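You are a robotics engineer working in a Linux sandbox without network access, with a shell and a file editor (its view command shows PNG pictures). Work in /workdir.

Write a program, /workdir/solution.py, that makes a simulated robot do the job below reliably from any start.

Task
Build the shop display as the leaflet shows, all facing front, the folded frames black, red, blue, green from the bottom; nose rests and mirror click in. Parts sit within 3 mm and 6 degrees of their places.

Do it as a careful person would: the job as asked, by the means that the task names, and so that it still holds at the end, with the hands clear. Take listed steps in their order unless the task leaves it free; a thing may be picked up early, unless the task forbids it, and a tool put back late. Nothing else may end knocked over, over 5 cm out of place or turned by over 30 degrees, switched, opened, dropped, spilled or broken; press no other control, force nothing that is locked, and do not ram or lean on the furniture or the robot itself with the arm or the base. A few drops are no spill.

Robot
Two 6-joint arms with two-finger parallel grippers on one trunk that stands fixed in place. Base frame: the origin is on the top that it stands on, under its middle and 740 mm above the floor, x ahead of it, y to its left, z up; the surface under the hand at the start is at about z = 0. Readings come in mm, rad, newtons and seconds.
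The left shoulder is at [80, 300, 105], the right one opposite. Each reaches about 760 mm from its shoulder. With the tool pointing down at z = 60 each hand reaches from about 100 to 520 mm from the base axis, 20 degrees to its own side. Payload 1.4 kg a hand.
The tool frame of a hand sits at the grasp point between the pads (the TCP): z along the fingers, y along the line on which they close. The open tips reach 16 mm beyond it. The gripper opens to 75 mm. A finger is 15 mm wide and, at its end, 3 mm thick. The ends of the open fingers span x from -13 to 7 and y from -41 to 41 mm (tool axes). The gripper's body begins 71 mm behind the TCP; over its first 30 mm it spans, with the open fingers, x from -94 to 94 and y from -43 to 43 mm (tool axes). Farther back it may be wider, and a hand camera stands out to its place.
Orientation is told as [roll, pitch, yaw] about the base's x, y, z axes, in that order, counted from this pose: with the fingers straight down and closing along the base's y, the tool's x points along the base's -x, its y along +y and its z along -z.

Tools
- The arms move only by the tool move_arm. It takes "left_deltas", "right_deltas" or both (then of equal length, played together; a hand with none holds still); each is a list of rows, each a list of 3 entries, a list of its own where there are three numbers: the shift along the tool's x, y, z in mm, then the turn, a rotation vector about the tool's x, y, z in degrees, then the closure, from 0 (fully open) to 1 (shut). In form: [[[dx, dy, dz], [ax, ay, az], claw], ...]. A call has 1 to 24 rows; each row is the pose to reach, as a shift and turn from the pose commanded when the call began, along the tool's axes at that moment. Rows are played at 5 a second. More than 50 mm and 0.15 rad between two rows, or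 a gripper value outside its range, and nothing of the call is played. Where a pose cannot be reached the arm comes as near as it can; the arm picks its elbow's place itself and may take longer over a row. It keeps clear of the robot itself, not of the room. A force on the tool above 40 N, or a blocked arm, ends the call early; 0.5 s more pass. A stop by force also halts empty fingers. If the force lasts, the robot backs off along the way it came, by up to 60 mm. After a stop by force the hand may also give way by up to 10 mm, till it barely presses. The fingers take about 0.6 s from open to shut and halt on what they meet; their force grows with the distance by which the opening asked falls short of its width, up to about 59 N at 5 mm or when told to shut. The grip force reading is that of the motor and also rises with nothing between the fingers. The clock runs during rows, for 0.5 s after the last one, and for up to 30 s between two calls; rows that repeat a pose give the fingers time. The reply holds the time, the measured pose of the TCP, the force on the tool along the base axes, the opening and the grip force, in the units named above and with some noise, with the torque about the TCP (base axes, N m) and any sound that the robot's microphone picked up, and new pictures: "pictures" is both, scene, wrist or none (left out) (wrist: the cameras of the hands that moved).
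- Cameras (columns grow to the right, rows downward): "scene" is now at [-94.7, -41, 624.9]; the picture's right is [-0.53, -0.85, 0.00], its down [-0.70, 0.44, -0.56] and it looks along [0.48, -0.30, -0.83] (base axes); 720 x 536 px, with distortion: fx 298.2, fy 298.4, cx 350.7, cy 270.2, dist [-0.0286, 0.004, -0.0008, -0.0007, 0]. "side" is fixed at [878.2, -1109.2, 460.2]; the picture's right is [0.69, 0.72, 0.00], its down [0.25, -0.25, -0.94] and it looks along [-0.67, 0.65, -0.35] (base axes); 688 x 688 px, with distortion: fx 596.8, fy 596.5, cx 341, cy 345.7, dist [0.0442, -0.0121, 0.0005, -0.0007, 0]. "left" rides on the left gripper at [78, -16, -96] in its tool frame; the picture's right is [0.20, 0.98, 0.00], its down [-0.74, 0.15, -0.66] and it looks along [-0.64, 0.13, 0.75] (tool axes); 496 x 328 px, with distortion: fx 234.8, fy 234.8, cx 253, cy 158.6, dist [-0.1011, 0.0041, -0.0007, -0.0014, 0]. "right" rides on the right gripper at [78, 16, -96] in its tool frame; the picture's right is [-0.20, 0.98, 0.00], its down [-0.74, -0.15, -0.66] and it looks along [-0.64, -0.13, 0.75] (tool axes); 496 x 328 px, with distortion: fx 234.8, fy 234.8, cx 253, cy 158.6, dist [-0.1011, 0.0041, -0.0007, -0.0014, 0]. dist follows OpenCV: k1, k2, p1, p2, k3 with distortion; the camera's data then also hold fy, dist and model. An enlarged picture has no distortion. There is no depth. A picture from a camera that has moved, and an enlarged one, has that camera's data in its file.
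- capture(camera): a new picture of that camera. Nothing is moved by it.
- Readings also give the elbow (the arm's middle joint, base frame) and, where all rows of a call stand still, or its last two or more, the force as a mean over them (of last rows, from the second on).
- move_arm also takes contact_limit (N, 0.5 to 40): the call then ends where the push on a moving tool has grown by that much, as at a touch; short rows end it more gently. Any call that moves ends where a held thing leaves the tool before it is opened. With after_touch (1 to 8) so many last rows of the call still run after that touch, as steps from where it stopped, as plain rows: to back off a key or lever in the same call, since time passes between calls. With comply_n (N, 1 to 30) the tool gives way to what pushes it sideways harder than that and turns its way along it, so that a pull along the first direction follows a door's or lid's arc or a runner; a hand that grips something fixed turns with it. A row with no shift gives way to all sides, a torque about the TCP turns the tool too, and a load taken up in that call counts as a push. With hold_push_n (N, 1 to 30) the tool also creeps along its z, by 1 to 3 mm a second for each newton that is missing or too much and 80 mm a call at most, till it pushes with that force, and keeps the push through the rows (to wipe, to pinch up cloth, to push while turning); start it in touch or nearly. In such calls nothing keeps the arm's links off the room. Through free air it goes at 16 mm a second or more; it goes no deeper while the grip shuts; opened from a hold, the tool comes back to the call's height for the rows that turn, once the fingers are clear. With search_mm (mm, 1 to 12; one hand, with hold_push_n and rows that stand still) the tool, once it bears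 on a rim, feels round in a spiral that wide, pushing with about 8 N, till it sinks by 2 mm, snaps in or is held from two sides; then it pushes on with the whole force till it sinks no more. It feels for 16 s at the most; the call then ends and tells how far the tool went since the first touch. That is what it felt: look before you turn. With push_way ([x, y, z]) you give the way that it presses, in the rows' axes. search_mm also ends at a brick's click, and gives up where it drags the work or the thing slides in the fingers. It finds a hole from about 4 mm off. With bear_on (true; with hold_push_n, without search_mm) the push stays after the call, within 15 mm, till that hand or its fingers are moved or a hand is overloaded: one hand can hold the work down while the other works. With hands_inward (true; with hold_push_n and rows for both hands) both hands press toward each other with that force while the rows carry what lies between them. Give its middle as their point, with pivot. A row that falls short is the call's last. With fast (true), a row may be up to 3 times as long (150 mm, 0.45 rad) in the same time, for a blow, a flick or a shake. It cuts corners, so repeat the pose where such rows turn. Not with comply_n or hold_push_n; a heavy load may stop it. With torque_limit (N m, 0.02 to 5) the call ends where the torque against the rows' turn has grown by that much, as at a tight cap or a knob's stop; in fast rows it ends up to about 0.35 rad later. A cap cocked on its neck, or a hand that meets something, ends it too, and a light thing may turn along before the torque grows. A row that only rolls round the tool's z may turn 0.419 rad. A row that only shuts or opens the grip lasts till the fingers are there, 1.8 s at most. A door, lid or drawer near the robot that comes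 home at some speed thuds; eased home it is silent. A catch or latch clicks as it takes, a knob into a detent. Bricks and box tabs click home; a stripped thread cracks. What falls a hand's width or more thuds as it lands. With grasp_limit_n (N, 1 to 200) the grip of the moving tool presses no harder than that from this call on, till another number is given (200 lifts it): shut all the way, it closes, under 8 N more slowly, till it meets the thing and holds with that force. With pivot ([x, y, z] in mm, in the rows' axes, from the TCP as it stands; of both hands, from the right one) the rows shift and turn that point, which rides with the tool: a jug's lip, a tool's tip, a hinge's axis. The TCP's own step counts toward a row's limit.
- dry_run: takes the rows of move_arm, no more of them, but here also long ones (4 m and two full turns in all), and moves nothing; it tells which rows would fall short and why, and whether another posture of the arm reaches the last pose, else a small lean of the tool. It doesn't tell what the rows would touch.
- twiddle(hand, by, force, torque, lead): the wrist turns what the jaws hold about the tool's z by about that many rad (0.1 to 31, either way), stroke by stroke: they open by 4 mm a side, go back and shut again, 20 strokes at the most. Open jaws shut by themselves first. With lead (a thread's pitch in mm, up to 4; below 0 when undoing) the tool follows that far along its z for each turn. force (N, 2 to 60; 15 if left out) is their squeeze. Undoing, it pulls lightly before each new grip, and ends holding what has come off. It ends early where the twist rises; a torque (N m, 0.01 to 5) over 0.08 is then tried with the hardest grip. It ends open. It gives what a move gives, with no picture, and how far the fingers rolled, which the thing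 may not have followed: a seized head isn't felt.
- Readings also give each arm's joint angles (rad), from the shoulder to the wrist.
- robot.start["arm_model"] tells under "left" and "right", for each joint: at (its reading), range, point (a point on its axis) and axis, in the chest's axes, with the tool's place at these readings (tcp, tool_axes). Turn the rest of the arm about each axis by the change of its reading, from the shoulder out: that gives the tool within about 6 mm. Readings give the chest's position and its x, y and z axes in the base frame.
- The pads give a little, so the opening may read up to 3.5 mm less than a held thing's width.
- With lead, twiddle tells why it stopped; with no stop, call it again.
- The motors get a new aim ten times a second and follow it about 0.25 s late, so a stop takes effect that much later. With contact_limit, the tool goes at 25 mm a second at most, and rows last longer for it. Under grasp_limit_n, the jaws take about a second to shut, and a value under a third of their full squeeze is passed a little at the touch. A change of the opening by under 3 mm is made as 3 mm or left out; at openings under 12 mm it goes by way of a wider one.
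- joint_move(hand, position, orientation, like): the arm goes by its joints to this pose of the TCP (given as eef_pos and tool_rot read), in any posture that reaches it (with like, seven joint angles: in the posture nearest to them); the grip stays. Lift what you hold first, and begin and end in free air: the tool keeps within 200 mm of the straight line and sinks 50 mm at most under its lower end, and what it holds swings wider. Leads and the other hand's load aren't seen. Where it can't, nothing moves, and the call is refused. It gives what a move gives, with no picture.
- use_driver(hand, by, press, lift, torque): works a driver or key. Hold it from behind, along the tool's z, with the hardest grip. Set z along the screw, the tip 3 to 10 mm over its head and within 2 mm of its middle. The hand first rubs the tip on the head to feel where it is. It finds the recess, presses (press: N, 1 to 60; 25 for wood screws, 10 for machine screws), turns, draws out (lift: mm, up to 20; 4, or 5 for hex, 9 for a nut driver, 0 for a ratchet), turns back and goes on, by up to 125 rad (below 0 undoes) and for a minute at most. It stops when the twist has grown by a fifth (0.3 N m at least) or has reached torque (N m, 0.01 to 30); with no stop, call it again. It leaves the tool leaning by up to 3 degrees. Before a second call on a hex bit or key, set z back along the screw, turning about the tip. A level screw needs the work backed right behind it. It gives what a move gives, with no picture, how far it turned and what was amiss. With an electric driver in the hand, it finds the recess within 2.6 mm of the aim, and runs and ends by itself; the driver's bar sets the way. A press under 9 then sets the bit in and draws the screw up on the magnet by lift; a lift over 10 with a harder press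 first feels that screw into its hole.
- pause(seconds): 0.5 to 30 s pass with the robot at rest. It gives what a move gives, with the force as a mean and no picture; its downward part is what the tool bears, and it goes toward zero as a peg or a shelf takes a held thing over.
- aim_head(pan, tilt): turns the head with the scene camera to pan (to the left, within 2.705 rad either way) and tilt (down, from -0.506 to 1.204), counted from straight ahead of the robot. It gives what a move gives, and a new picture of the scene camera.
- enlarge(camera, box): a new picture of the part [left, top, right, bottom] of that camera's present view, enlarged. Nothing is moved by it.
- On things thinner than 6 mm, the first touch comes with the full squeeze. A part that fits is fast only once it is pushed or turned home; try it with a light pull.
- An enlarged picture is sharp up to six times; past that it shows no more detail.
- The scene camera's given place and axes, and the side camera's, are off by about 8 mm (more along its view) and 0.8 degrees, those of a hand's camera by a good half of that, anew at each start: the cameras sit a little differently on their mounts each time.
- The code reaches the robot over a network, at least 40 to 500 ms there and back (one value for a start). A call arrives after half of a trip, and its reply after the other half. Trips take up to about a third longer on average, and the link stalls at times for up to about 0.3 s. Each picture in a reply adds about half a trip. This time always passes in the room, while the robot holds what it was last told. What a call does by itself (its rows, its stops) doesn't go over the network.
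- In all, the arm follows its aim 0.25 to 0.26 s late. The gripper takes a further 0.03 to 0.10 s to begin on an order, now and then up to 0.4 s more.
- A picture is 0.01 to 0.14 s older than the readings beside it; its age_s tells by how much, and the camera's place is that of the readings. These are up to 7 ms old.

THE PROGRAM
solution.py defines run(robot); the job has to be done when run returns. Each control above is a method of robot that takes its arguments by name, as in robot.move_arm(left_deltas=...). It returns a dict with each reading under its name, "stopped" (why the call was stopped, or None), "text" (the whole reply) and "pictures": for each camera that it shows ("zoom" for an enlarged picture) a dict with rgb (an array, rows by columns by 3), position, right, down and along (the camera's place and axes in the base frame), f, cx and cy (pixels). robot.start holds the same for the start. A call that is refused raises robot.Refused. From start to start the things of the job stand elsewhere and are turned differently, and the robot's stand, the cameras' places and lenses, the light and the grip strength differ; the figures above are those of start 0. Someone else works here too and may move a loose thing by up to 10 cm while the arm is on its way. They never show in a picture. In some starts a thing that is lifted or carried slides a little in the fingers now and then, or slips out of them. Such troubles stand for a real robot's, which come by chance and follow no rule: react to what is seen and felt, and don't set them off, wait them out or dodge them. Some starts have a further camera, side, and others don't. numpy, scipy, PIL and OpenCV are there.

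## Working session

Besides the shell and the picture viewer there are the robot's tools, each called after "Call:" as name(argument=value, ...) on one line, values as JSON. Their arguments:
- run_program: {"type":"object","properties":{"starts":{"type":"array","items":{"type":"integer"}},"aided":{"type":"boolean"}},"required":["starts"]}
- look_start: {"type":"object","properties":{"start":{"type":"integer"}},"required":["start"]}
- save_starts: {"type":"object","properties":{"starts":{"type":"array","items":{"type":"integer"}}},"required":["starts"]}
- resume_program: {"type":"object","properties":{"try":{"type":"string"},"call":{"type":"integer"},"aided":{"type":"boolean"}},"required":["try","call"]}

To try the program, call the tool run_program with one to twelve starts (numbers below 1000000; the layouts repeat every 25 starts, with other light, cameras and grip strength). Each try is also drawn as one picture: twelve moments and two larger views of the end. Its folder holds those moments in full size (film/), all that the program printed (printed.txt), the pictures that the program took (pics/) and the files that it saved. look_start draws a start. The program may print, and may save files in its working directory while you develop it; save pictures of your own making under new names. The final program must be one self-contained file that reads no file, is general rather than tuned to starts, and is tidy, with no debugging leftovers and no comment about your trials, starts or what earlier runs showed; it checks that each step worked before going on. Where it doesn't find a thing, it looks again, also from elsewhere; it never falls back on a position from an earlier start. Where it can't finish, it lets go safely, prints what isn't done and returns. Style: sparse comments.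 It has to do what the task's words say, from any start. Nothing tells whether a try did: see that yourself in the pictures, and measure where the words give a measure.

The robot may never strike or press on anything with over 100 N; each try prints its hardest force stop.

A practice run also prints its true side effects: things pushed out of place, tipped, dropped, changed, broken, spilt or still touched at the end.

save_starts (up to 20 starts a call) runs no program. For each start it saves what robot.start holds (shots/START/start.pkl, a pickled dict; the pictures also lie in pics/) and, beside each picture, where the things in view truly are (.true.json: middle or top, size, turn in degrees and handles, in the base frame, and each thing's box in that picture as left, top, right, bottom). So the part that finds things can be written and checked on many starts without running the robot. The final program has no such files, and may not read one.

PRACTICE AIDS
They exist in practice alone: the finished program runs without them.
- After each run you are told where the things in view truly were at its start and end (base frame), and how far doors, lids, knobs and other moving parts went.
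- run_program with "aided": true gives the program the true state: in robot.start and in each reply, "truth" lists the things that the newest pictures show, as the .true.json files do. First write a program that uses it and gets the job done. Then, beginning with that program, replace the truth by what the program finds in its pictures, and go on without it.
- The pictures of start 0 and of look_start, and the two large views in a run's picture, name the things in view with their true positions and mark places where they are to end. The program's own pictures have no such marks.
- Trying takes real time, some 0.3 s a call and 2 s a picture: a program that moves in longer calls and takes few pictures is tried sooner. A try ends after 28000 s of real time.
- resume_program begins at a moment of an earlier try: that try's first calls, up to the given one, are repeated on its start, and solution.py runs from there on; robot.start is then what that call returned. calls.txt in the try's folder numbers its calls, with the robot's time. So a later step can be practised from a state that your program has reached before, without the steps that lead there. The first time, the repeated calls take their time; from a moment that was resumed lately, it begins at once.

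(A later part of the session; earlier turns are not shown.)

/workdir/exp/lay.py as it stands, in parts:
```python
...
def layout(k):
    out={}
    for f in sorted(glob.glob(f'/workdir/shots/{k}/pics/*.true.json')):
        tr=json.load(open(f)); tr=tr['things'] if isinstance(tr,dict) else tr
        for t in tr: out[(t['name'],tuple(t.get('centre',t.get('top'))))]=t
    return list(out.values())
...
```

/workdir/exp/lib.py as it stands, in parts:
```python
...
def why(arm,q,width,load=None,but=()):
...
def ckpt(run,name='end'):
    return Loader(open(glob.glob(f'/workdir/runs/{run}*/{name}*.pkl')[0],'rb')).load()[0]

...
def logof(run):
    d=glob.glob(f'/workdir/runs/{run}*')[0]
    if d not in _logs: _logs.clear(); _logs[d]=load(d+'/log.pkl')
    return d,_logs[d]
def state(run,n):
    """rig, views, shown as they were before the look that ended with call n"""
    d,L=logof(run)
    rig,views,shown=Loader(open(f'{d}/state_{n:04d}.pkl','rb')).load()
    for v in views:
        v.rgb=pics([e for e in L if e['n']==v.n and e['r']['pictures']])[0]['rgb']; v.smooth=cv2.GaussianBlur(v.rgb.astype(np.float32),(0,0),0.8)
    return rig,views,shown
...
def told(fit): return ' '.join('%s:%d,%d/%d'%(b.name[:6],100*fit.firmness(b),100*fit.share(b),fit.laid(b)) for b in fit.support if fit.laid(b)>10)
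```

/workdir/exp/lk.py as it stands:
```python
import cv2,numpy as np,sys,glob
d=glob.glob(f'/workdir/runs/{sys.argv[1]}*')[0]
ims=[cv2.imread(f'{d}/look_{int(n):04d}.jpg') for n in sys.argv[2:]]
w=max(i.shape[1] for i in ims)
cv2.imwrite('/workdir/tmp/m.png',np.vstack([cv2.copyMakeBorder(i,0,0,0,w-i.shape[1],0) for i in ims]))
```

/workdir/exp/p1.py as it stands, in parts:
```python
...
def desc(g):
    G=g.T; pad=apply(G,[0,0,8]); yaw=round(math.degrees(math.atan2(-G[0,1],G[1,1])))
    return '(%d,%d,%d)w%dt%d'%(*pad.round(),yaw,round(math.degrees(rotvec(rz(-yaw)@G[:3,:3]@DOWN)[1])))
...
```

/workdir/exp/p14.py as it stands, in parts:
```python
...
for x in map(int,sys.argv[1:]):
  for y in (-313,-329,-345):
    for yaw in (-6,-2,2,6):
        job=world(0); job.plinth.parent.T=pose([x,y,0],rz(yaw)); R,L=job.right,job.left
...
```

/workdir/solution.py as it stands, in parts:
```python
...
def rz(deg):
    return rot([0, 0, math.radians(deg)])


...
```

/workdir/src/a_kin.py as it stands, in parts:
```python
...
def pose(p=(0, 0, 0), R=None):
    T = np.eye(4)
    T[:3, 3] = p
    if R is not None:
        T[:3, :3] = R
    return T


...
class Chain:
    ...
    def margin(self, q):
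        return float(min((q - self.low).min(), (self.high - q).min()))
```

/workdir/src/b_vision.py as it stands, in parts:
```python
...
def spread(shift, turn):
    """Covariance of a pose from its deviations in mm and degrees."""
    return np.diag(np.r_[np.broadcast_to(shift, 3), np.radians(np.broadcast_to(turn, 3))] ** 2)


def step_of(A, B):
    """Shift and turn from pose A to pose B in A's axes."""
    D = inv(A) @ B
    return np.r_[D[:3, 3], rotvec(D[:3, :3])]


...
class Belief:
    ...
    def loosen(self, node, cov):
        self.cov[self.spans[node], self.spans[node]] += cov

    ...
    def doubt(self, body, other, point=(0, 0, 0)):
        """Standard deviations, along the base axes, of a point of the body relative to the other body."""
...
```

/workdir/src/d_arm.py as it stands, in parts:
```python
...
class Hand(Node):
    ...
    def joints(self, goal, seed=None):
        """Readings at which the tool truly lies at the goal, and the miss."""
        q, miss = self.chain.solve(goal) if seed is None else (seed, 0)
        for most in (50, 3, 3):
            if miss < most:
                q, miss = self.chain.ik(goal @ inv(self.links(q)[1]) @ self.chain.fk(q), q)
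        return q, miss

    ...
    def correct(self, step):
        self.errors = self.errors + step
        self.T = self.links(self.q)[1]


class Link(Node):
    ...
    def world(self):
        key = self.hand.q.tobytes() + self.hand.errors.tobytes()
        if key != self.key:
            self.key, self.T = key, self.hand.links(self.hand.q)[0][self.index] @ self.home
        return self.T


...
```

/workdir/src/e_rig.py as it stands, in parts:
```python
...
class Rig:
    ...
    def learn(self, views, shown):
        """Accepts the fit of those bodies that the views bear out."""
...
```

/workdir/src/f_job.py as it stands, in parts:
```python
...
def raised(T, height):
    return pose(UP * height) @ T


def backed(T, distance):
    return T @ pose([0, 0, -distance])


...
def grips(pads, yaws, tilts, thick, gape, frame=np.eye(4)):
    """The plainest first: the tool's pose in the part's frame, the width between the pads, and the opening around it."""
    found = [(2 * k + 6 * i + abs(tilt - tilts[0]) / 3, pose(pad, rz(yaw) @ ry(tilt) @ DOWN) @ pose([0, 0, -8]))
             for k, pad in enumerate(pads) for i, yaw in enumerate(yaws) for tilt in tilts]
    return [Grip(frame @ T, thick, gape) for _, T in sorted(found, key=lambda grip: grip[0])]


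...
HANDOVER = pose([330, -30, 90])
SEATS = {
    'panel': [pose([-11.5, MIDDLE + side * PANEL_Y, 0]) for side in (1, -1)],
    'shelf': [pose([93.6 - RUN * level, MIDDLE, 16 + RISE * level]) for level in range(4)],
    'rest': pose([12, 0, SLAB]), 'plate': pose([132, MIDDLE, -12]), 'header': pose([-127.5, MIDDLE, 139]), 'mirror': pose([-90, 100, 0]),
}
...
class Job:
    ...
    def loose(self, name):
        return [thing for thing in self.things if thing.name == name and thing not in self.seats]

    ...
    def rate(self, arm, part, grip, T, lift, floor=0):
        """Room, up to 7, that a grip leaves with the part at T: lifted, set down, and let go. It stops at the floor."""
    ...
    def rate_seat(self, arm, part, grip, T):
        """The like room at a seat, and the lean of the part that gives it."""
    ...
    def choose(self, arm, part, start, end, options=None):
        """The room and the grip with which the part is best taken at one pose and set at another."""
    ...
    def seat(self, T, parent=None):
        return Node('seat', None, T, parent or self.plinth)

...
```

```bash
cd /workdir/exp && sed -i 's/for y in (-313,-329,-345):/for y in eval(os.environ.get("YS","(-313,-329,-345)")):/; s/for yaw in (-6,-2,2,6):/for yaw in eval(os.environ.get("WS","(-6,-2,2,6)")):/' p14.py && (YS="(-330,-343,-355)" WS="(0,3,6)" timeout 500 python p14.py 272 300 > ../tmp/p14a.txt & YS="(-330,-343,-355)" WS="(0,3,6)" timeout 500 python p14.py 286 315 > ../tmp/p14b.txt; wait); cat ../tmp/p14a.txt ../tmp/p14b.txt | sort -n | cut -c1-150; cat lay.py; python - <<'E'
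from lay import layout
for k in range(12):
    print(k,[(t['centre'][:2],round(t['yaw']-90,1)) for t in layout(k) if 'plinth' in t['name']])
E
```

```text
272 -330 0 shelf 5.2 rest 0.5 plate 7.0 header 7.0 mirror 7.0 green 7.0 (-6,-58,35)w-90t-25 seat (7.0, '(-6,-58,35)w-90t-35')
272 -330 3 shelf 4.0 rest 1.1 plate 7.0 header 7.0 mirror 7.0 green 7.0 (-6,-48,35)w-90t-25 seat (7.0, '(-6,-58,35)w-90t-35')
272 -330 6 shelf 4.2 rest 2.1 plate 0.5 header 7.0 mirror 7.0 green 7.0 (-6,-48,35)w-90t-15 seat (7.0, '(-6,-58,35)w-90t-45')
272 -343 0 shelf 7.0 rest 3.6 plate 7.0 header 7.0 mirror 7.0 green 7.0 (-6,-48,35)w-90t-25 seat (7.0, '(-6,-58,35)w-90t-45')
272 -343 3 shelf 7.0 rest 4.7 plate 0.5 header 7.0 mirror 7.0 green 7.0 (-6,-48,35)w-90t-15 seat (7.0, '(-6,-58,35)w-90t-45')
272 -343 6 shelf 7.0 rest 5.0 plate 0.5 header 7.0 mirror 7.0 green 7.0 (-6,-48,35)w-90t-15 seat (7.0, '(-6,-58,35)w-90t-45')
272 -355 0 shelf 7.0 rest 4.7 plate 0.9 header 7.0 mirror 7.0 green 7.0 (-6,-48,35)w-90t-15 seat (7.0, '(-6,-58,35)w-90t-45')
272 -355 3 shelf 7.0 rest 5.0 plate 0.5 header 7.0 mirror 7.0 green 7.0 (-6,-48,35)w-90t-15 seat (7.0, '(-6,-58,35)w-90t-45')
272 -355 6 shelf 6.8 rest 5.3 plate 0.5 header 7.0 mirror 7.0 green 7.0 (-6,-48,35)w-90t-15 seat (7.0, '(-6,-58,35)w-90t-45')
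286 -330 0 shelf 7.0 rest 3.3 plate 7.0 header 7.0 mirror 7.0 green 7.0 (-6,-48,35)w-90t-25 seat (7.0, '(-6,-58,35)w-90t-35')
286 -330 3 shelf 7.0 rest 4.3 plate 7.0 header 7.0 mirror 7.0 green 6.9 (-6,-48,35)w-90t-15 seat (7.0, '(-6,-58,35)w-90t-45')
286 -330 6 shelf 7.0 rest 5.0 plate 6.8 header 7.0 mirror 7.0 green 7.0 (-6,-48,35)w-90t-15 seat (7.0, '(-6,-58,35)w-90t-45')
286 -343 0 shelf 7.0 rest 4.7 plate 7.0 header 7.0 mirror 7.0 green 7.0 (-6,-48,35)w-90t-15 seat (7.0, '(-6,-58,35)w-90t-45')
286 -343 3 shelf 7.0 rest 5.3 plate 6.9 header 7.0 mirror 7.0 green 7.0 (-6,-48,35)w-90t-15 seat (7.0, '(-6,-58,35)w-90t-45')
286 -343 6 shelf 7.0 rest 5.7 plate 0.5 header 7.0 mirror 7.0 green 7.0 (-6,-48,35)w-90t-15 seat (7.0, '(-6,-58,35)w-90t-45')
286 -355 0 shelf 7.0 rest 5.3 plate 7.0 header 7.0 mirror 7.0 green 7.0 (-6,-48,35)w-90t-15 seat (7.0, '(-6,-58,35)w-90t-45')
286 -355 3 shelf 7.0 rest 5.7 plate 1.2 header 7.0 mirror 7.0 green 7.0 (-6,-48,35)w-90t-15 seat (7.0, '(-6,-58,35)w-90t-45')
286 -355 6 shelf 6.8 rest 6.0 plate 0.5 header 7.0 mirror 7.0 green 7.0 (-6,-48,35)w-90t-15 seat (7.0, '(-6,-58,35)w-90t-45')
300 -330 0 shelf 7.0 rest 3.7 plate 7.0 header 7.0 mirror 7.0 green 7.0 (-6,-48,35)w-90t-25 seat (7.0, '(-6,-58,35)w-90t-35')
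300 -330 3 shelf 7.0 rest 4.7 plate 7.0 header 7.0 mirror 7.0 green 7.0 (-6,-48,35)w-90t-15 seat (7.0, '(-6,-58,35)w-90t-45')
300 -330 6 shelf 7.0 rest 6.0 plate 7.0 header 7.0 mirror 7.0 green 7.0 (-6,-48,35)w-90t-15 seat (7.0, '(-6,-58,35)w-90t-45')
300 -343 0 shelf 7.0 rest 4.7 plate 7.0 header 7.0 mirror 7.0 green 7.0 (-6,-48,35)w-90t-15 seat (7.0, '(-6,-58,35)w-90t-45')
300 -343 3 shelf 7.0 rest 6.0 plate 7.0 header 7.0 mirror 7.0 green 7.0 (-6,-48,35)w-90t-15 seat (7.0, '(-6,-58,35)w-90t-45')
300 -343 6 shelf 7.0 rest 6.2 plate 7.0 header 7.0 mirror 7.0 green 7.0 (-6,-48,35)w-90t-15 seat (7.0, '(-6,-58,35)w-90t-45')
300 -355 0 shelf 7.0 rest 6.2 plate 7.0 header 7.0 mirror 7.0 green 7.0 (-6,-48,35)w-90t-15 seat (7.0, '(-6,-58,35)w-90t-45')
300 -355 3 shelf 7.0 rest 6.2 plate 6.7 header 7.0 mirror 7.0 green 7.0 (-6,-48,35)w-90t-15 seat (7.0, '(-6,-58,35)w-90t-45')
300 -355 6 shelf 7.0 rest 6.2 plate 6.1 header 7.0 mirror 7.0 green 7.0 (-6,-48,35)w-90t-15 seat (7.0, '(-6,-58,35)w-90t-45')
315 -330 0 shelf 7.0 rest 4.7 plate 7.0 header 7.0 mirror 7.0 green 7.0 (-6,-48,35)w-90t-25 seat (7.0, '(-6,-58,35)w-90t-35')
315 -330 3 shelf 7.0 rest 5.3 plate 7.0 header 7.0 mirror 7.0 green 7.0 (-6,-48,35)w-90t-15 seat (7.0, '(-6,-58,35)w-90t-45')
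315 -330 6 shelf 7.0 rest 6.2 plate 7.0 header 7.0 mirror 7.0 green 7.0 (-6,-48,35)w-90t-15 seat (7.0, '(-6,-58,35)w-90t-45')
315 -343 0 shelf 7.0 rest 5.3 plate 7.0 header 7.0 mirror 7.0 green 7.0 (-6,-48,35)w-90t-15 seat (7.0, '(-6,-58,35)w-90t-45')
315 -343 3 shelf 7.0 rest 6.2 plate 7.0 header 7.0 mirror 7.0 green 7.0 (-6,-48,35)w-90t-15 seat (7.0, '(-6,-58,35)w-90t-45')
315 -343 6 shelf 7.0 rest 6.2 plate 6.8 header 7.0 mirror 7.0 green 7.0 (-6,-48,35)w-90t-15 seat (7.0, '(-6,-58,35)w-90t-45')
315 -355 0 shelf 7.0 rest 6.2 plate 7.0 header 7.0 mirror 7.0 green 7.0 (-6,-48,35)w-90t-15 seat (7.0, '(-6,-58,35)w-90t-45')
315 -355 3 shelf 7.0 rest 6.2 plate 7.0 header 7.0 mirror 7.0 green 7.0 (-6,-48,35)w-90t-15 seat (7.0, '(-6,-58,35)w-90t-45')
315 -355 6 shelf 7.0 rest 6.2 plate 6.8 header 7.0 mirror 7.0 green 7.0 (-6,-48,35)w-90t-15 seat (7.0, '(-6,-58,35)w-90t-45')
import json,glob
def layout(k):
    out={}
    for f in sorted(glob.glob(f'/workdir/shots/{k}/pics/*.true.json')):
        tr=json.load(open(f)); tr=tr['things'] if isinstance(tr,dict) else tr
        for t in tr: out[(t['name'],tuple(t.get('centre',t.get('top'))))]=t
    return list(out.values())
if __name__=='__main__':
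    for k in range(12):
        L=layout(k)
        print(k,[(t['centre'][:2],t['yaw']-90) for t in L if 'plinth' in t['name']],[(t['name'][4:6],int(t['centre'][0]),int(t['centre'][1]),int(t['yaw']-90)) for t in L if 'frame' in t['name']])
0 [([316.0, -324.0], 0.0)]
1 [([313.0, -344.0], 0.0)]
2 [([272.0, -322.0], -4.0)]
3 [([308.0, -345.0], -3.0)]
4 [([302.0, -313.0], -3.0)]
5 [([294.0, -319.0], -5.0)]
6 [([305.0, -325.0], 2.0)]
7 [([285.0, -322.0], 6.0)]
8 [([298.0, -322.0], -2.0)]
9 [([266.0, -331.0], -1.0)]
10 [([276.0, -339.0], 4.0)]
11 [([285.0, -345.0], -1.0)]
```

```bash
cd /workdir && cat exp/say.sh; grep -n "== 17" -A32 runs/028_start26/say.txt | cut -c1-200
```

```text
#!/bin/bash
# say.sh RUN [from] : compact log; looks show only the least firm bodies
python - "$@" <<'P'
import sys,glob,re
d=glob.glob('/workdir/runs/%s*'%sys.argv[1])[0]; a=int(sys.argv[2]) if len(sys.argv)>2 else 0; b=int(sys.argv[3]) if len(sys.argv)>3 else 9999
cur=''; n=0
for l in open(d+'/say.txt'):
    w=l.split()
    if w and w[0].isdigit(): n=int(w[0])
    if not a<=n<=b: continue
    if len(w)>2 and w[1] in('plan','grasp'): cur=w[2][:6]
    if len(w)>1 and w[1]=='look':
        it=re.findall(r'(\w+) ?:(\d+)/(\d+)',l)
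        print(n,'  look',' '.join('%s:%s/%s'%i for i in it if int(i[1])<50 or (i[0]==cur and cur not in('shelf','rest','panel'))))
    else: print(l.rstrip()[:200])
P
227:649 == 17 header
228-654   look 0.4s strip:94/83 header:85/245 header:94/166 mirror:75/16 red:79/85 green:88/46
229-659   look 0.4s strip:94/78 header:83/248 header:92/107 mirror:75/12 red:80/102 green:91/52
230-661 grasp header [-0.0 0.5 -0.6 | -0.3 0.9 -0.5]
231-662 closed 3.00
232-666   look 0.5s strip:87/80 header:82/220 header:77/197 red:81/101 green:86/49
233-666 held [-0.9 0.9 -1.1 | 0.6 1.3 -0.4]
234-674   look 0.3s strip:94/72 header:83/280 green:64/94 panel:61/17 header:71/14 red:62/54
235-678   look 0.3s strip:94/72 header:82/278 green:59/88 panel:61/17 header:79/14 red:68/52
236-679 grasp header [-0.8 -0.0 0.1 | 0.4 -0.0 -0.1]
237-680 closed 3.00
238-691   look 1.0s rack:67/50 panel:76/86 panel:85/34 shelf:98/160 shelf:87/77 shelf:87/35 header:88/108 shelf:78/25
239-697   look 1.0s rack:67/50 panel:81/89 panel:84/33 shelf:97/138 shelf:90/89 shelf:93/41 header:85/89 shelf:78/22
240-709   look 1.0s rack:67/50 panel:83/93 panel:79/39 shelf:98/160 shelf:93/68 shelf:87/46 header:87/134 shelf:78/23
241-714   look 0.9s rack:67/48 panel:80/90 panel:78/40 shelf:98/163 shelf:93/67 shelf:90/46 header:93/131 shelf:78/24
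242-723 hover 0 [0. 0.] [-3.2 0.5 -4.4 | 0.4 0.3 -0.3] [0.6  0.53 0.72]
243-726 dipped [  0.26   4.43 -16.64] [-1.   2.2 -0.3]
244-727 lowered [-1.7 0.4 2.4 | -0.1 0.0 -0.0] [ 1.3 -4.8  2.8]
245-733   look 1.9s rest:85/12 rest:80/15 rack:66/52 panel:88/112 panel:96/58 shelf:94/91 shelf:78/22 shelf:92/93 shelf:87/55 header:20/110
246-733 seated header [0.0 0.0 0.0 | 0.0 0.0 0.0] 0.21 
247-733 == 18 mirror
248-733 plan mirror 7.00 [132.26  92.64  13.53]
249-739   look 0.2s strip:84/205 mirror:59/145 header:90/43 red:74/30 green:66/19
250-745   look 0.2s strip:82/205 mirror:61/149 header:90/47 red:74/32 green:65/29
251-748 grasp mirror [0.6 -0.3 0.5 | 0.8 0.6 -0.6]
252-749 closed 8.40
253-753   look 0.2s strip:85/227 mirror:66/143 header:89/29 red:73/35 green:70/22
254-753 held [-1.8 -1.6 0.5 | -0.5 0.5 -0.5]
255-758   look 2.4s mirror:72/77 rest:90/17 plinth:82/135 panel:86/146 shelf:91/89 shelf:83/55 red:78/94 shelf:61/13 shelf:68/21 header:9/106
256-769   look 2.4s mirror:73/85 rest:89/16 plinth:91/163 panel:91/127 panel:90/12 shelf:83/92 shelf:88/56 red:76/67 shelf:77/17 header:9/114
257-775 hover 0 [0. 0.] [0.2 -0.9 4.0 | 0.5 0.9 0.1] [0.54 0.5  0.53]
258-777 dipped [-0.48 -0.11 -2.67] [ 0.2  1.9 -0.7]
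259-778 lowered [0.2 -0.1 1.1 | -0.1 -0.2 -0.0] [ 0.  -5.2  2.1]
```

```bash
cd /workdir/exp && cat aims.py | head -20; python aims.py 028_start26 708 730 | cut -c1-220; python lk.py 028_start26 714 733
```

```text
from util import *
import sys
L=load(glob.glob(f'/workdir/runs/{sys.argv[1]}*/log.pkl')[0])
a,b=int(sys.argv[2]),int(sys.argv[3])
np.set_printoptions(precision=0,suppress=True)
last=None
for e in L:
    if 'right_eef_pos' in e['r']: last=e['r']
    if a<=e['n']<=b and e['name']=='aims':
        k=e['kw']; g=k['goal']
        print(e['n'],k['by'][:6],'q',k['q']*1e3,'aim-q',(k['aims'][-1]-k['sag']-k['q'])*1e3,'sag',k['sag']*1e3,'F',np.array(last[k['side']+'_wrist_force']),*(('miss',(g-k['q'])*1e3) if k['by']=='trim' else ()))
710 trim q [1290.  664.  689.  855. 1318. -136.] aim-q [ -0.  19.  -1.  -5. -11.   0.] sag [ -2.  -1. -10.  11.  -3.   0.] F [-0.  4. -2.] miss [ -0.   4. -16.  -5.  -0.   0.]
711 trim q [1290.  664.  668.  855. 1319. -135.] aim-q [ -0.  13.  21. -25.  -1. -15.] sag [ -2.  -1. -10.  11.  -3.   0.] F [-0.  2. -0.] miss [ -0.  -3.  21. -16.  -1.  -4.]
715 trim q [1291.  666.  665.  862. 1319. -138.] aim-q [ -1.  21.  11.  -7.  -1. -13.] sag [ -2.  -1. -10.  11.  -3.   0.] F [-1.  1.  0.] miss [-1.  6.  1. -7. -1. -1.]
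716 trim q [1290.  683.  631.  875. 1319. -139.] aim-q [  1.  12.  36. -12.   0. -13.] sag [ -2.  -1. -10.  11.  -3.   0.] F [0. 0. 1.] miss [  1.  -6.  25. -12.   0.  -0.]
717 trim q [1288.  698.  606.  895. 1318. -136.] aim-q [  2.   2.  45. -21.   1.  10.] sag [ -2.  -1. -10.  11.  -3.   0.] F [ 0.  0. -0.] miss [  2. -13.  31. -21.   1.  -2.]
718 trim q [1290.  698.  623.  899. 1316. -138.] aim-q [ -1.  14. -17.  -4. -13.   2.] sag [ -2.  -1. -10.  11.  -3.   0.] F [-1.  4. -4.] miss [ -1.   3. -17.  -4.  -2.   2.]
719 trim q [1290.  689.  632.  892. 1318. -138.] aim-q [ -1.  16.  -9. -22.  -2.  -0.] sag [ -2.  -1. -10.  11.  -3.   0.] F [ 1. -2.  2.] miss [-1.  4. -9. -8. -2. -0.]
720 trim q [1290.  688.  630.  885. 1318. -136.] aim-q [  0.   0.   2. -24.  -0. -15.] sag [ -2.  -1. -10.  11.  -3.   0.] F [-2.  5. -4.] miss [ 0.  0.  2. -7. -0. -3.]
721 trim q [1289.  688.  637.  883. 1318. -138.] aim-q [  1.   0.  -7. -23.  -0. -15.] sag [ -2.  -1. -10.  11.  -3.   0.] F [ 1. -4.  2.] miss [ 1.  0. -7. -4. -0. -1.]
722 trim q [1289.  679.  639.  881. 1315. -136.] aim-q [  0.  21.  -2. -28. -11.  -2.] sag [ -2.  -1. -10.  11.  -3.   0.] F [-1.  2. -0.] miss [ 0.  7. -2. -7.  1. -2.]
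723 trim q [1289.  679.  632.  883. 1316. -143.] aim-q [  0.  -0.  38. -43.  -1.  -9.] sag [ -2.  -1. -10.  11.  -3.   0.] F [-0.  0. -0.] miss [  0.  -0.  20. -19.  -1.   5.]
724 dip q [1288.  690.  632.  887. 1316. -141.] aim-q [ 1. 23.  0. -4. -0. -2.] sag [ -2.  -1. -10.  11.  -3.   0.] F [ 0. -1.  0.]
725 dip q [1288.  691.  646.  887. 1316. -142.] aim-q [  0.  27. -14.   0.   0.   0.] sag [ -2.  -1. -10.  11.  -3.   0.] F [-2.  4. -2.]
726 dip q [1288.  710.  634.  899. 1316. -143.] aim-q [ -0.  13.  12. -12.  -0.   1.] sag [ -2.  -1. -10.  11.  -3.   0.] F [-1.  2. -0.]
727 slide q [1297.  603.  880.  709. 1328. -141.] aim-q [  6. -21.  33. -24.  11.  -2.] sag [ -2.  -1. -10.  11.  -3.   0.] F [ 1. -5.  3.]
728 grip q [1296.  604.  880.  710. 1328. -141.] aim-q [ 0. -1.  0. -0. -0.  0.] sag [ -2.  -1. -10.  11.  -3.   0.] F [ 0. -0.  1.]
729 grip q [1295.  604.  880.  710. 1326. -141.] aim-q [ 2. -0. -0. -0.  2. -0.] sag [ -2.  -1. -10.  11.  -3.   0.] F [-0.  0. -1.]
730 slide q [1281.  527.  951.  709. 1316. -150.] aim-q [ -7. -24.  20. -14. -11. -11.] sag [ -2.  -1. -10.  11.  -3.   0.] F [ 1. -4.  2.]
```

View /workdir/tmp/m.png

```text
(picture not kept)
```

```bash
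cd /workdir/exp && cat > h2.py <<'E'
from lib import *
run='028_start26'
for n in (714,733,758,769):
    rig,views,shown=state(run,n)
    h=[b for b in rig.things if b.name=='header'][0]; pl=[b for b in rig.things if b.name=='plinth'][0]
    if n>714: rig.belief.loosen(h,spread([1,6,2],[1.5,1.5,1]))
    fit=rig.learn(views,shown)
    d=step_of(pl.world()@SEATS['header'],h.world())
    print(n,d[:3],np.degrees(d[3:]),told(fit),rig.belief.doubt(h,pl))
d,L=logof(run)
for e in L:
    if 712<=e['n']<=770 and e['r'].get('truth'):
        t=e['r']['truth']; t=t['things'] if isinstance(t,dict) else t
        print(e['n'],[(x['name'],x.get('centre',x.get('top')),x.get('yaw')) for x in t if 'header' in x['name'] or 'plinth' in x['name']])
E
python h2.py | cut -c1-260
```

```text
714 [-0.47  1.24 28.59] [-0.39  0.52  0.09] rack:67,79/48 panel:80,83/90 panel:78,90/40 shelf:98,100/163 shelf:93,100/67 shelf:90,93/46 header:93,94/131 shelf:78,87/24 [0.44 0.37 0.6 ]
733 [-0.09  3.01  0.26] [-0.17 -0.56 -0.19] rest:85,100/12 rest:80,86/15 rack:66,82/52 panel:89,91/108 panel:96,100/58 shelf:98,100/89 shelf:78,81/22 shelf:92,100/93 shelf:87,90/55 header:94,97/114 [0.48 0.4  0.74]
758 [0. 0. 0.] [0. 0. 0.] mirror:72,74/77 rest:90,100/17 plinth:82,88/135 panel:86,90/146 shelf:91,94/89 shelf:83,89/55 red:78,93/94 shelf:61,61/13 shelf:68,71/21 header:9,68/107 [1.06 6.   2.02]
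769 [0. 0. 0.] [0. 0. 0.] mirror:73,76/85 rest:89,100/16 plinth:91,94/163 panel:91,95/127 panel:90,100/12 shelf:83,93/92 shelf:88,98/56 red:76,91/67 shelf:77,82/17 header:20,67/133 [1.06 6.   2.02]
712 [('display plinth', [313.0, -344.0, 10.0], 90.0), ('header board', [185.0, -357.0, 222.0], 90.0)]
713 [('display plinth', [313.0, -344.0, 10.0], 90.0), ('header board', [185.0, -357.0, 222.0], 90.0)]
714 [('display plinth', [313.0, -344.0, 10.0], 90.0), ('header board', [185.0, -357.0, 221.0], 90.0)]
715 [('display plinth', [313.0, -344.0, 10.0], 90.0), ('header board', [185.0, -356.0, 221.0], 90.0)]
716 [('display plinth', [313.0, -344.0, 10.0], 90.0), ('header board', [185.0, -358.0, 224.0], 90.0)]
717 [('display plinth', [313.0, -344.0, 10.0], 90.0), ('header board', [185.0, -358.0, 220.0], 90.0)]
718 [('display plinth', [313.0, -344.0, 10.0], 90.0), ('header board', [185.0, -356.0, 211.0], 90.0)]
719 [('display plinth', [313.0, -344.0, 10.0], 90.0), ('header board', [185.0, -355.0, 214.0], 90.0)]
720 [('display plinth', [313.0, -344.0, 10.0], 90.0), ('header board', [185.0, -357.0, 217.0], 90.0)]
721 [('display plinth', [313.0, -344.0, 10.0], 90.0), ('header board', [185.0, -357.0, 214.0], 90.0)]
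722 [('display plinth', [313.0, -344.0, 10.0], 90.0), ('header board', [184.0, -356.0, 220.0], 90.0)]
723 [('display plinth', [313.0, -344.0, 10.0], 90.0), ('header board', [185.0, -356.0, 223.0], 90.0)]
724 [('display plinth', [313.0, -344.0, 10.0], 90.0), ('header board', [185.0, -357.0, 215.0], 90.0)]
725 [('display plinth', [313.0, -344.0, 10.0], 90.0), ('header board', [185.0, -356.0, 208.0], 90.0)]
726 [('display plinth', [313.0, -344.0, 10.0], 90.0), ('header board', [185.0, -356.0, 199.0], 90.0)]
727 [('display plinth', [313.0, -344.0, 10.0], 90.0), ('header board', [185.0, -358.0, 195.0], 90.0)]
728 [('display plinth', [313.0, -344.0, 10.0], 90.0), ('header board', [184.0, -355.0, 194.0], 90.0)]
729 [('display plinth', [313.0, -344.0, 10.0], 90.0), ('header board', [184.0, -355.0, 194.0], 90.0)]
730 [('display plinth', [313.0, -344.0, 10.0], 90.0), ('header board', [184.0, -355.0, 194.0], 90.0)]
731 [('display plinth', [313.0, -344.0, 10.0], 90.0), ('header board', [184.0, -355.0, 194.0], 90.0)]
732 [('display plinth', [313.0, -344.0, 10.0], 90.0), ('header board', [184.0, -355.0, 194.0], 90.0)]
733 [('display plinth', [313.0, -344.0, 10.0], 90.0), ('header board', [184.0, -355.0, 194.0], 90.0)]
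734 [('display plinth', [313.0, -344.0, 10.0], 90.0), ('header board', [184.0, -355.0, 194.0], 90.0)]
735 [('display plinth', [313.0, -344.0, 10.0], 90.0), ('header board', [184.0, -355.0, 194.0], 90.0)]
736 [('display plinth', [313.0, -344.0, 10.0], 90.0), ('header board', [184.0, -355.0, 194.0], 90.0)]
737 [('display plinth', [313.0, -344.0, 10.0], 90.0), ('header board', [184.0, -355.0, 194.0], 90.0)]
738 [('display plinth', [313.0, -344.0, 10.0], 90.0), ('header board', [184.0, -355.0, 194.0], 90.0)]
739 [('display plinth', [313.0, -344.0, 10.0], 90.0), ('header board', [184.0, -355.0, 194.0], 90.0)]
740 [('display plinth', [313.0, -344.0, 10.0], 90.0), ('header board', [184.0, -355.0, 194.0], 90.0)]
741 [('display plinth', [313.0, -344.0, 10.0], 90.0), ('header board', [184.0, -355.0, 194.0], 90.0)]
742 [('display plinth', [313.0, -344.0, 10.0], 90.0), ('header board', [184.0, -355.0, 194.0], 90.0)]
743 [('display plinth', [313.0, -344.0, 10.0], 90.0), ('header board', [184.0, -355.0, 194.0], 90.0)]
744 [('display plinth', [313.0, -344.0, 10.0], 90.0), ('header board', [184.0, -355.0, 194.0], 90.0)]
745 [('display plinth', [313.0, -344.0, 10.0], 90.0), ('header board', [184.0, -355.0, 194.0], 90.0)]
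746 [('display plinth', [313.0, -344.0, 10.0], 90.0), ('header board', [184.0, -355.0, 194.0], 90.0)]
747 [('display plinth', [313.0, -344.0, 10.0], 90.0), ('header board', [184.0, -355.0, 194.0], 90.0)]
748 [('display plinth', [313.0, -344.0, 10.0], 90.0), ('header board', [184.0, -355.0, 194.0], 90.0)]
749 [('display plinth', [313.0, -344.0, 10.0], 90.0), ('header board', [184.0, -355.0, 194.0], 90.0)]
750 [('display plinth', [313.0, -344.0, 10.0], 90.0), ('header board', [184.0, -355.0, 194.0], 90.0)]
751 [('display plinth', [313.0, -344.0, 10.0], 90.0), ('header board', [184.0, -355.0, 194.0], 90.0)]
752 [('display plinth', [313.0, -344.0, 10.0], 90.0), ('header board', [184.0, -355.0, 194.0], 90.0)]
753 [('display plinth', [313.0, -344.0, 10.0], 90.0), ('header board', [184.0, -355.0, 194.0], 90.0)]
754 [('display plinth', [313.0, -344.0, 10.0], 90.0), ('header board', [184.0, -355.0, 194.0], 90.0)]
755 [('display plinth', [313.0, -344.0, 10.0], 90.0), ('header board', [184.0, -355.0, 194.0], 90.0)]
756 [('display plinth', [313.0, -344.0, 10.0], 90.0), ('header board', [184.0, -355.0, 194.0], 90.0)]
757 [('display plinth', [313.0, -344.0, 10.0], 90.0), ('header board', [184.0, -355.0, 194.0], 90.0)]
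758 [('display plinth', [313.0, -344.0, 10.0], 90.0), ('header board', [184.0, -355.0, 194.0], 90.0)]
759 [('display plinth', [313.0, -344.0, 10.0], 90.0), ('header board', [184.0, -355.0, 194.0], 90.0)]
760 [('display plinth', [313.0, -344.0, 10.0], 90.0), ('header board', [184.0, -355.0, 194.0], 90.0)]
761 [('display plinth', [313.0, -344.0, 10.0], 90.0), ('header board', [184.0, -355.0, 194.0], 90.0)]
762 [('display plinth', [313.0, -344.0, 10.0], 90.0), ('header board', [184.0, -355.0, 194.0], 90.0)]
763 [('display plinth', [313.0, -344.0, 10.0], 90.0), ('header board', [184.0, -355.0, 194.0], 90.0)]
764 [('display plinth', [313.0, -344.0, 10.0], 90.0), ('header board', [184.0, -355.0, 194.0], 90.0)]
765 [('display plinth', [313.0, -344.0, 10.0], 90.0), ('header board', [184.0, -355.0, 194.0], 90.0)]
766 [('display plinth', [313.0, -344.0, 10.0], 90.0), ('header board', [184.0, -355.0, 194.0], 90.0)]
767 [('display plinth', [313.0, -344.0, 10.0], 90.0), ('header board', [184.0, -355.0, 194.0], 90.0)]
768 [('display plinth', [313.0, -344.0, 10.0], 90.0), ('header board', [184.0, -355.0, 194.0], 90.0)]
769 [('display plinth', [313.0, -344.0, 10.0], 90.0), ('header board', [184.0, -355.0, 194.0], 90.0)]
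770 [('display plinth', [313.0, -344.0, 10.0], 90.0), ('header board', [184.0, -355.0, 194.0], 90.0)]
```

```bash
cd /workdir/exp && cat > h3.py <<'E'
from lib import *
from p1 import desc
rig,views,shown=state('028_start26',674)
job=ckpt('028_start26','ckpt_17')
R,L=job.right,job.left
part=job.loose('header')[0]; seat=job.plinth.world()@SEATS['header']
q=R.hand.joints(HANDOVER@job.choose(R,part,part.world(),HANDOVER)[1].T)[0]; R.hand.q=q; R.hand.correct(0)
opts=grips([(0,y,z) for y,z in ((75,58),(88,58),(88,45),(90,35))],[-90],[-65,-55,-75,-85],4,20)
for g in opts:
    a=job.rate_seat(L,part,g,seat)[0]; b=job.rate(L,part,g,HANDOVER,20)
    q=L.hand.joints(raised(seat,25)@g.T)[0]; q0=L.hand.joints(seat@g.T)[0]; qh=L.hand.joints(HANDOVER@g.T)[0]
    print(desc(g),'%.1f %.1f'%(a,b),q,q0[2],why(L,q0,20,None,[part]),'|',why(L,qh,20,None,[part]))
E
python h3.py | cut -c1-220
```

```text
(0,75,58)w-90t-65 7.0 -38.2 [ 1.29  0.5   1.09  0.41  1.3  -0.11] 1.2189233788048572 m0.65(J5) hand-link:-30.8 wrist-link:-28.9 f2-link:-24.4 hand-link:-11.2 | m0.00(J5) 
(0,88,58)w-90t-65 7.0 -50.0 [ 1.28  0.44  1.18  0.38  1.3  -0.11] 1.2994435877521604 m0.65(J5) hand-link:-31.1 wrist-link:-30.9 f2-link:-26.8 hand-link:-9.8 | m0.00(J5) 
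(0,75,58)w-90t-55 0.0 7.0 [ 1.3   0.75  0.55  0.88  1.34 -0.15] 0.7808411014407609 m0.23(J3) wrist-link:-32.4 hand-link:-31.8 f2-link:-21.8 hand-link:-13.5 | m0.08(J5) 
(0,75,58)w-90t-75 7.0 -101.8 [ 1.28  0.39  1.41  0.02  1.28 -0.07] 1.5028320996670166 m0.63(J5) hand-link:-29.0 wrist-link:-25.5 f2-link:-25.4 f1-link:-1.4 | m0.00(J5) 
(0,88,45)w-90t-65 7.0 -49.8 [ 1.28  0.43  1.24  0.33  1.3  -0.11] 1.3547366290057543 m0.65(J5) hand-link:-33.0 wrist-link:-31.8 f2-link:-26.2 hand-link:-1.9 | m0.00(J5) 
(0,88,58)w-90t-55 4.1 7.0 [ 1.29  0.66  0.7   0.83  1.33 -0.15] 0.9102288615181064 m0.36(J3) wrist-link:-33.8 hand-link:-30.6 f2-link:-24.5 hand-link:-15.5 | m0.06(J5) 
(0,88,58)w-90t-75 7.0 -116.7 [ 1.27  0.34  1.48  0.01  1.27 -0.07] 1.5699690646165427 m0.62(J5) f2-link:-26.5 wrist-link:-21.4 hand-link:-19.4 f1-link:2.5 | m0.00(J5) 
(0,90,35)w-90t-65 7.0 -51.6 [ 1.28  0.42  1.3   0.28  1.3  -0.12] 1.4056726293663766 m0.65(J5) hand-link:-31.9 wrist-link:-28.1 f2-link:-24.7 f1-panel:3.9 | m0.00(J5) 
(0,75,58)w-90t-85 7.0 -146.3 [ 1.27  0.35  1.64 -0.34  1.26 -0.01] 1.7083259170350928 m0.57(J4) f2-link:-22.3 hand-link:-12.1 wrist-link:1.3 f1-link:9.4 | m0.00(J5) 
(0,88,45)w-90t-55 6.5 7.0 [ 1.29  0.62  0.82  0.74  1.33 -0.15] 0.9948779537593251 m0.44(J3) hand-link:-33.5 wrist-link:-30.3 f2-link:-22.2 wrist-link:-8.3 | m0.06(J5) 
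(0,88,45)w-90t-75 7.0 -116.6 [ 1.27  0.34  1.53 -0.04  1.27 -0.07] 1.6125524446108204 m0.62(J5) f2-link:-24.1 hand-link:-16.7 wrist-link:-10.4 f1-link:7.2 | m0.00(J5) 
(0,88,58)w-90t-85 7.0 -164.4 [ 1.26  0.3   1.7  -0.36  1.25 -0.02] 1.7704529983812214 m0.55(J4) f2-link:-12.0 hand-link:-4.0 wrist-link:7.9 f2-link:12.4 | m0.00(J5) 
(0,90,35)w-90t-55 7.0 7.0 [ 1.29  0.59  0.91  0.68  1.33 -0.15] 1.067997505723473 m0.52(J3) hand-link:-32.6 wrist-link:-31.6 f2-link:-21.2 wrist-link:-9.8 | m0.06(J5) 
(0,90,35)w-90t-75 7.0 -118.8 [ 1.27  0.34  1.57 -0.09  1.27 -0.07] 1.6531793427195078 m0.62(J5) f2-link:-21.0 hand-link:-13.2 wrist-link:-1.9 f1-panel:5.2 | m0.00(J5) 
(0,88,45)w-90t-85 7.0 -164.2 [ 1.26  0.31  1.74 -0.41  1.25 -0.01] 1.8039190239034033 m0.50(J4) f2-link:-8.4 hand-link:2.1 wrist-link:13.9 f1-panel:16.6 | m0.00(J3) 
(0,90,35)w-90t-85 7.0 -172.2 [ 1.26  0.31  1.77 -0.45  1.25 -0.02] 1.8372566984432108 m0.46(J4) f2-link:-4.0 hand-link:5.0 f1-panel:6.5 f2-panel:6.5 | m0.00(J3) 
```

```bash
cd /workdir/exp && cat > h3.py <<'E'
from lib import *
from p1 import desc
job=ckpt('028_start26','ckpt_17')
R,L=job.right,job.left
part=job.loose('header')[0]; seat=job.plinth.world()@SEATS['header']
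opts=grips([(0,82,52)],[-90],[-65],4,20)
for x in (270,300,330):
  for y in (-30,-60):
    for yaw in (0,15,30):
      for z in (90,):
        H=pose([x,y,z],rz(yaw))
        m,g=job.choose(R,part,part.world(),H)
        if not g: print(x,y,z,yaw,'no right'); continue
        q=R.hand.joints(H@g.T)[0]; R.hand.q=q; R.hand.correct(0)
        for o in opts:
            qh=L.hand.joints(H@o.T)[0]; qb=L.hand.joints(backed(H@o.T,46))[0]
            print(x,y,z,yaw,'R %.1f'%m,desc(g),'%.2f'%R.chain.margin(q),'L %.1f'%job.rate(L,part,o,H,20),qh,why(L,qh,20,None,[part]),'|',why(L,qb,20,None,[part]))
E
python h3.py | cut -c1-220
```

```text
270 -30 90 0 R 7.0 (0,-60,60)w90t-10 0.27 L -16.0 [ 0.45 -0.32  2.31  0.36  0.65 -0.67] m0.00(J5)  | m0.00(J5) 
270 -30 90 15 R 7.0 (0,-60,60)w90t-10 0.22 L 5.5 [ 0.61 -0.56  2.51  0.15  0.96 -0.32] m0.04(J3)  | m0.08(J3) 
270 -30 90 30 R 7.0 (0,-60,60)w90t-10 0.16 L -16.5 [ 0.9  -0.67  2.55  0.14  1.45 -0.04] m0.00(J3) hand-mirror:20.6 | m0.00(J3) hand-mirror:10.1 f2-mirror:16.0
270 -60 90 0 R 7.0 (0,-60,60)w90t-10 0.26 L 5.0 [ 0.54 -0.26  2.3   0.23  0.69 -0.57] m0.04(J5)  | m0.00(J5) 
270 -60 90 15 R 7.0 (0,-60,60)w90t-10 0.22 L 7.0 [ 0.72 -0.47  2.47  0.06  1.06 -0.25] m0.08(J3)  | m0.09(J3) 
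270 -60 90 30 R 7.0 (0,-60,60)w90t-10 0.16 L 2.6 [ 0.99 -0.56  2.53  0.02  1.54 -0.  ] m0.02(J3) hand-mirror:11.1 | m0.02(J3) hand-mirror:5.7 f2-mirror:18.7
300 -30 90 0 R 7.0 (0,-60,60)w90t-10 0.25 L -31.6 [ 0.42 -0.21  2.21  0.39  0.65 -0.72] m0.00(J5)  | m0.00(J5) 
300 -30 90 15 R 7.0 (0,-60,60)w90t-10 0.19 L 7.0 [ 0.53 -0.43  2.44  0.12  0.89 -0.37] m0.11(J3)  | m0.11(J5) 
300 -30 90 30 R 7.0 (0,-30,60)w90t-20 0.17 L 1.5 [ 0.77 -0.58  2.54  0.05  1.34 -0.1 ] m0.01(J3)  | m0.02(J3) 
300 -60 90 0 R 7.0 (0,-60,60)w90t-10 0.25 L -1.9 [ 0.49 -0.15  2.2   0.27  0.65 -0.63] m0.00(J5)  | m0.00(J5) 
300 -60 90 15 R 7.0 (0,-60,60)w90t-10 0.20 L 7.0 [ 0.63 -0.36  2.41  0.04  0.98 -0.3 ] m0.14(J3)  | m0.15(J3) 
300 -60 90 30 R 7.0 (0,-30,60)w90t-20 0.16 L 7.0 [ 0.87 -0.47  2.49 -0.02  1.43 -0.05] m0.06(J3)  | m0.05(J3) 
330 -30 90 0 R 7.0 (0,-60,60)w90t-10 0.21 L -44.5 [ 0.38 -0.1   2.11  0.43  0.65 -0.77] m0.00(J5)  | m0.00(J5) 
330 -30 90 15 R 7.0 (0,-30,60)w90t-20 0.24 L 7.0 [ 0.46 -0.31  2.36  0.11  0.83 -0.42] m0.18(J5)  | m0.07(J5) 
330 -30 90 30 R 1.0 (0,-15,60)w90t-20 0.12 L 7.0 [ 0.67 -0.47  2.49  0.01  1.25 -0.14] m0.06(J3)  | m0.06(J3) 
330 -60 90 0 R 7.0 (0,-60,60)w90t-10 0.22 L -17.1 [ 0.45 -0.05  2.1   0.31  0.65 -0.68] m0.00(J5)  | m0.00(J5) 
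330 -60 90 15 R 7.0 (0,-60,60)w90t-10 0.16 L 7.0 [ 0.56 -0.25  2.33  0.04  0.92 -0.34] m0.22(J3)  | m0.17(J5) 
330 -60 90 30 R 2.4 (0,-15,60)w90t-20 0.13 L 7.0 [ 0.77 -0.38  2.44 -0.05  1.33 -0.1 ] m0.11(J3)  | m0.09(J3) 
```

```bash
cd /workdir && python exp/sum.py 028 027 | cut -c1-400; grep -h seated runs/028*/say.txt | awk '{print $3, $11}' | sort | awk '{a[$1]=a[$1]" "$2} END{for(k in a) print k, a[k]}'
```

```text
## 028_start26
 [0 begin] [18 panel0]hs [57 panel1]hs [95 shelf0]hs [140 shelf1]hs [186 shelf2]hs [226 shelf3]hs [271 rest0]hpppS [324 rest1]hpppppS [377 rest2]hpppppS
[425 rest3]hhppS [490 frames] [524 plate]hs [575 stage0] [575 stage1] Rhs [611 stage2] [611 stage3] Rhs [649 header]hs[0.0,0.0,0.0|0.0,0.0,0.0],0.21, [733 mirror]hpppS
[787 frame0]hs [838 frame1]hhhs [923 frame2]hs [977 frame3]hs
## 028_start27
 [0 begin] [18 panel0]hs [65 panel1] held[6.8 -0.4 -12.6 | 0.5 -0.2 -0.3]hs [108 shelf0]hs [152 shelf1]hs [194 shelf2]hs [234 shelf3] Rhshs [306 rest0]hpppS
[353 rest1] RhshpppS [454 rest2] RhshpppS [553 rest3]
  FAIL 553 rest>fit>pick: Trouble: no grip reaches the rest
## 028_start28
 [0 begin]
  FAIL 19 begin>glance>travel>route: Trouble: no room for the left arm where it is to go
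## 028_start29
 [0 begin] [18 panel0]hs [59 panel1]hs [98 shelf0]hs [135 shelf1]
  FAIL 144 shelf>fit>pick: Trouble: the shelf was not where it had been seen
## 028_start30
 [0 begin] [18 panel0]hs [58 panel1]hs [96 shelf0]hs [136 shelf1]hs [180 shelf2]hs [215 shelf3]hs [255 rest0]hpppS [304 rest1]hppS [351 rest2]hppppppppppppppppppppps
[444 rest3]hpppS [499 frames] [550 plate]hs [611 stage0] [611 stage1] Rhs [651 stage2] [651 stage3] [651 header]hs [717 mirror]hppppS [767 frame0]hs [814 frame1]hhs
[882 frame2]hs [925 frame3]
  FAIL 925 frame>fit>pick: Trouble: no grip reaches the green
## 027_start0
 [665 mirror]hppppS [729 frame0]hs[2.1,-0.4,0.4|0.1,0.4,0.0],0.60, [791 frame1]hs [834 frame2]hs
shelf  0.85 0.89 0.93 0.95 0.95 0.95 0.95 0.95 0.95 0.96 0.96 0.97 0.99 0.99
self.seat(pose(),  
mirror  0.59 0.68
rest  0.63 0.68 0.69 0.70 0.72 0.76 0.76 0.79 0.80 0.81 0.83 0.89 0.93
red  0.64 0.77 0.83 0.84
plate  0.77 0.84
panel  0.76 0.80 0.83 0.85 0.89 0.93 0.93 0.95
header  0.21 0.93
black  0.65 0.67
top),  
green  0.55 0.55
blue  0.79 0.81
```

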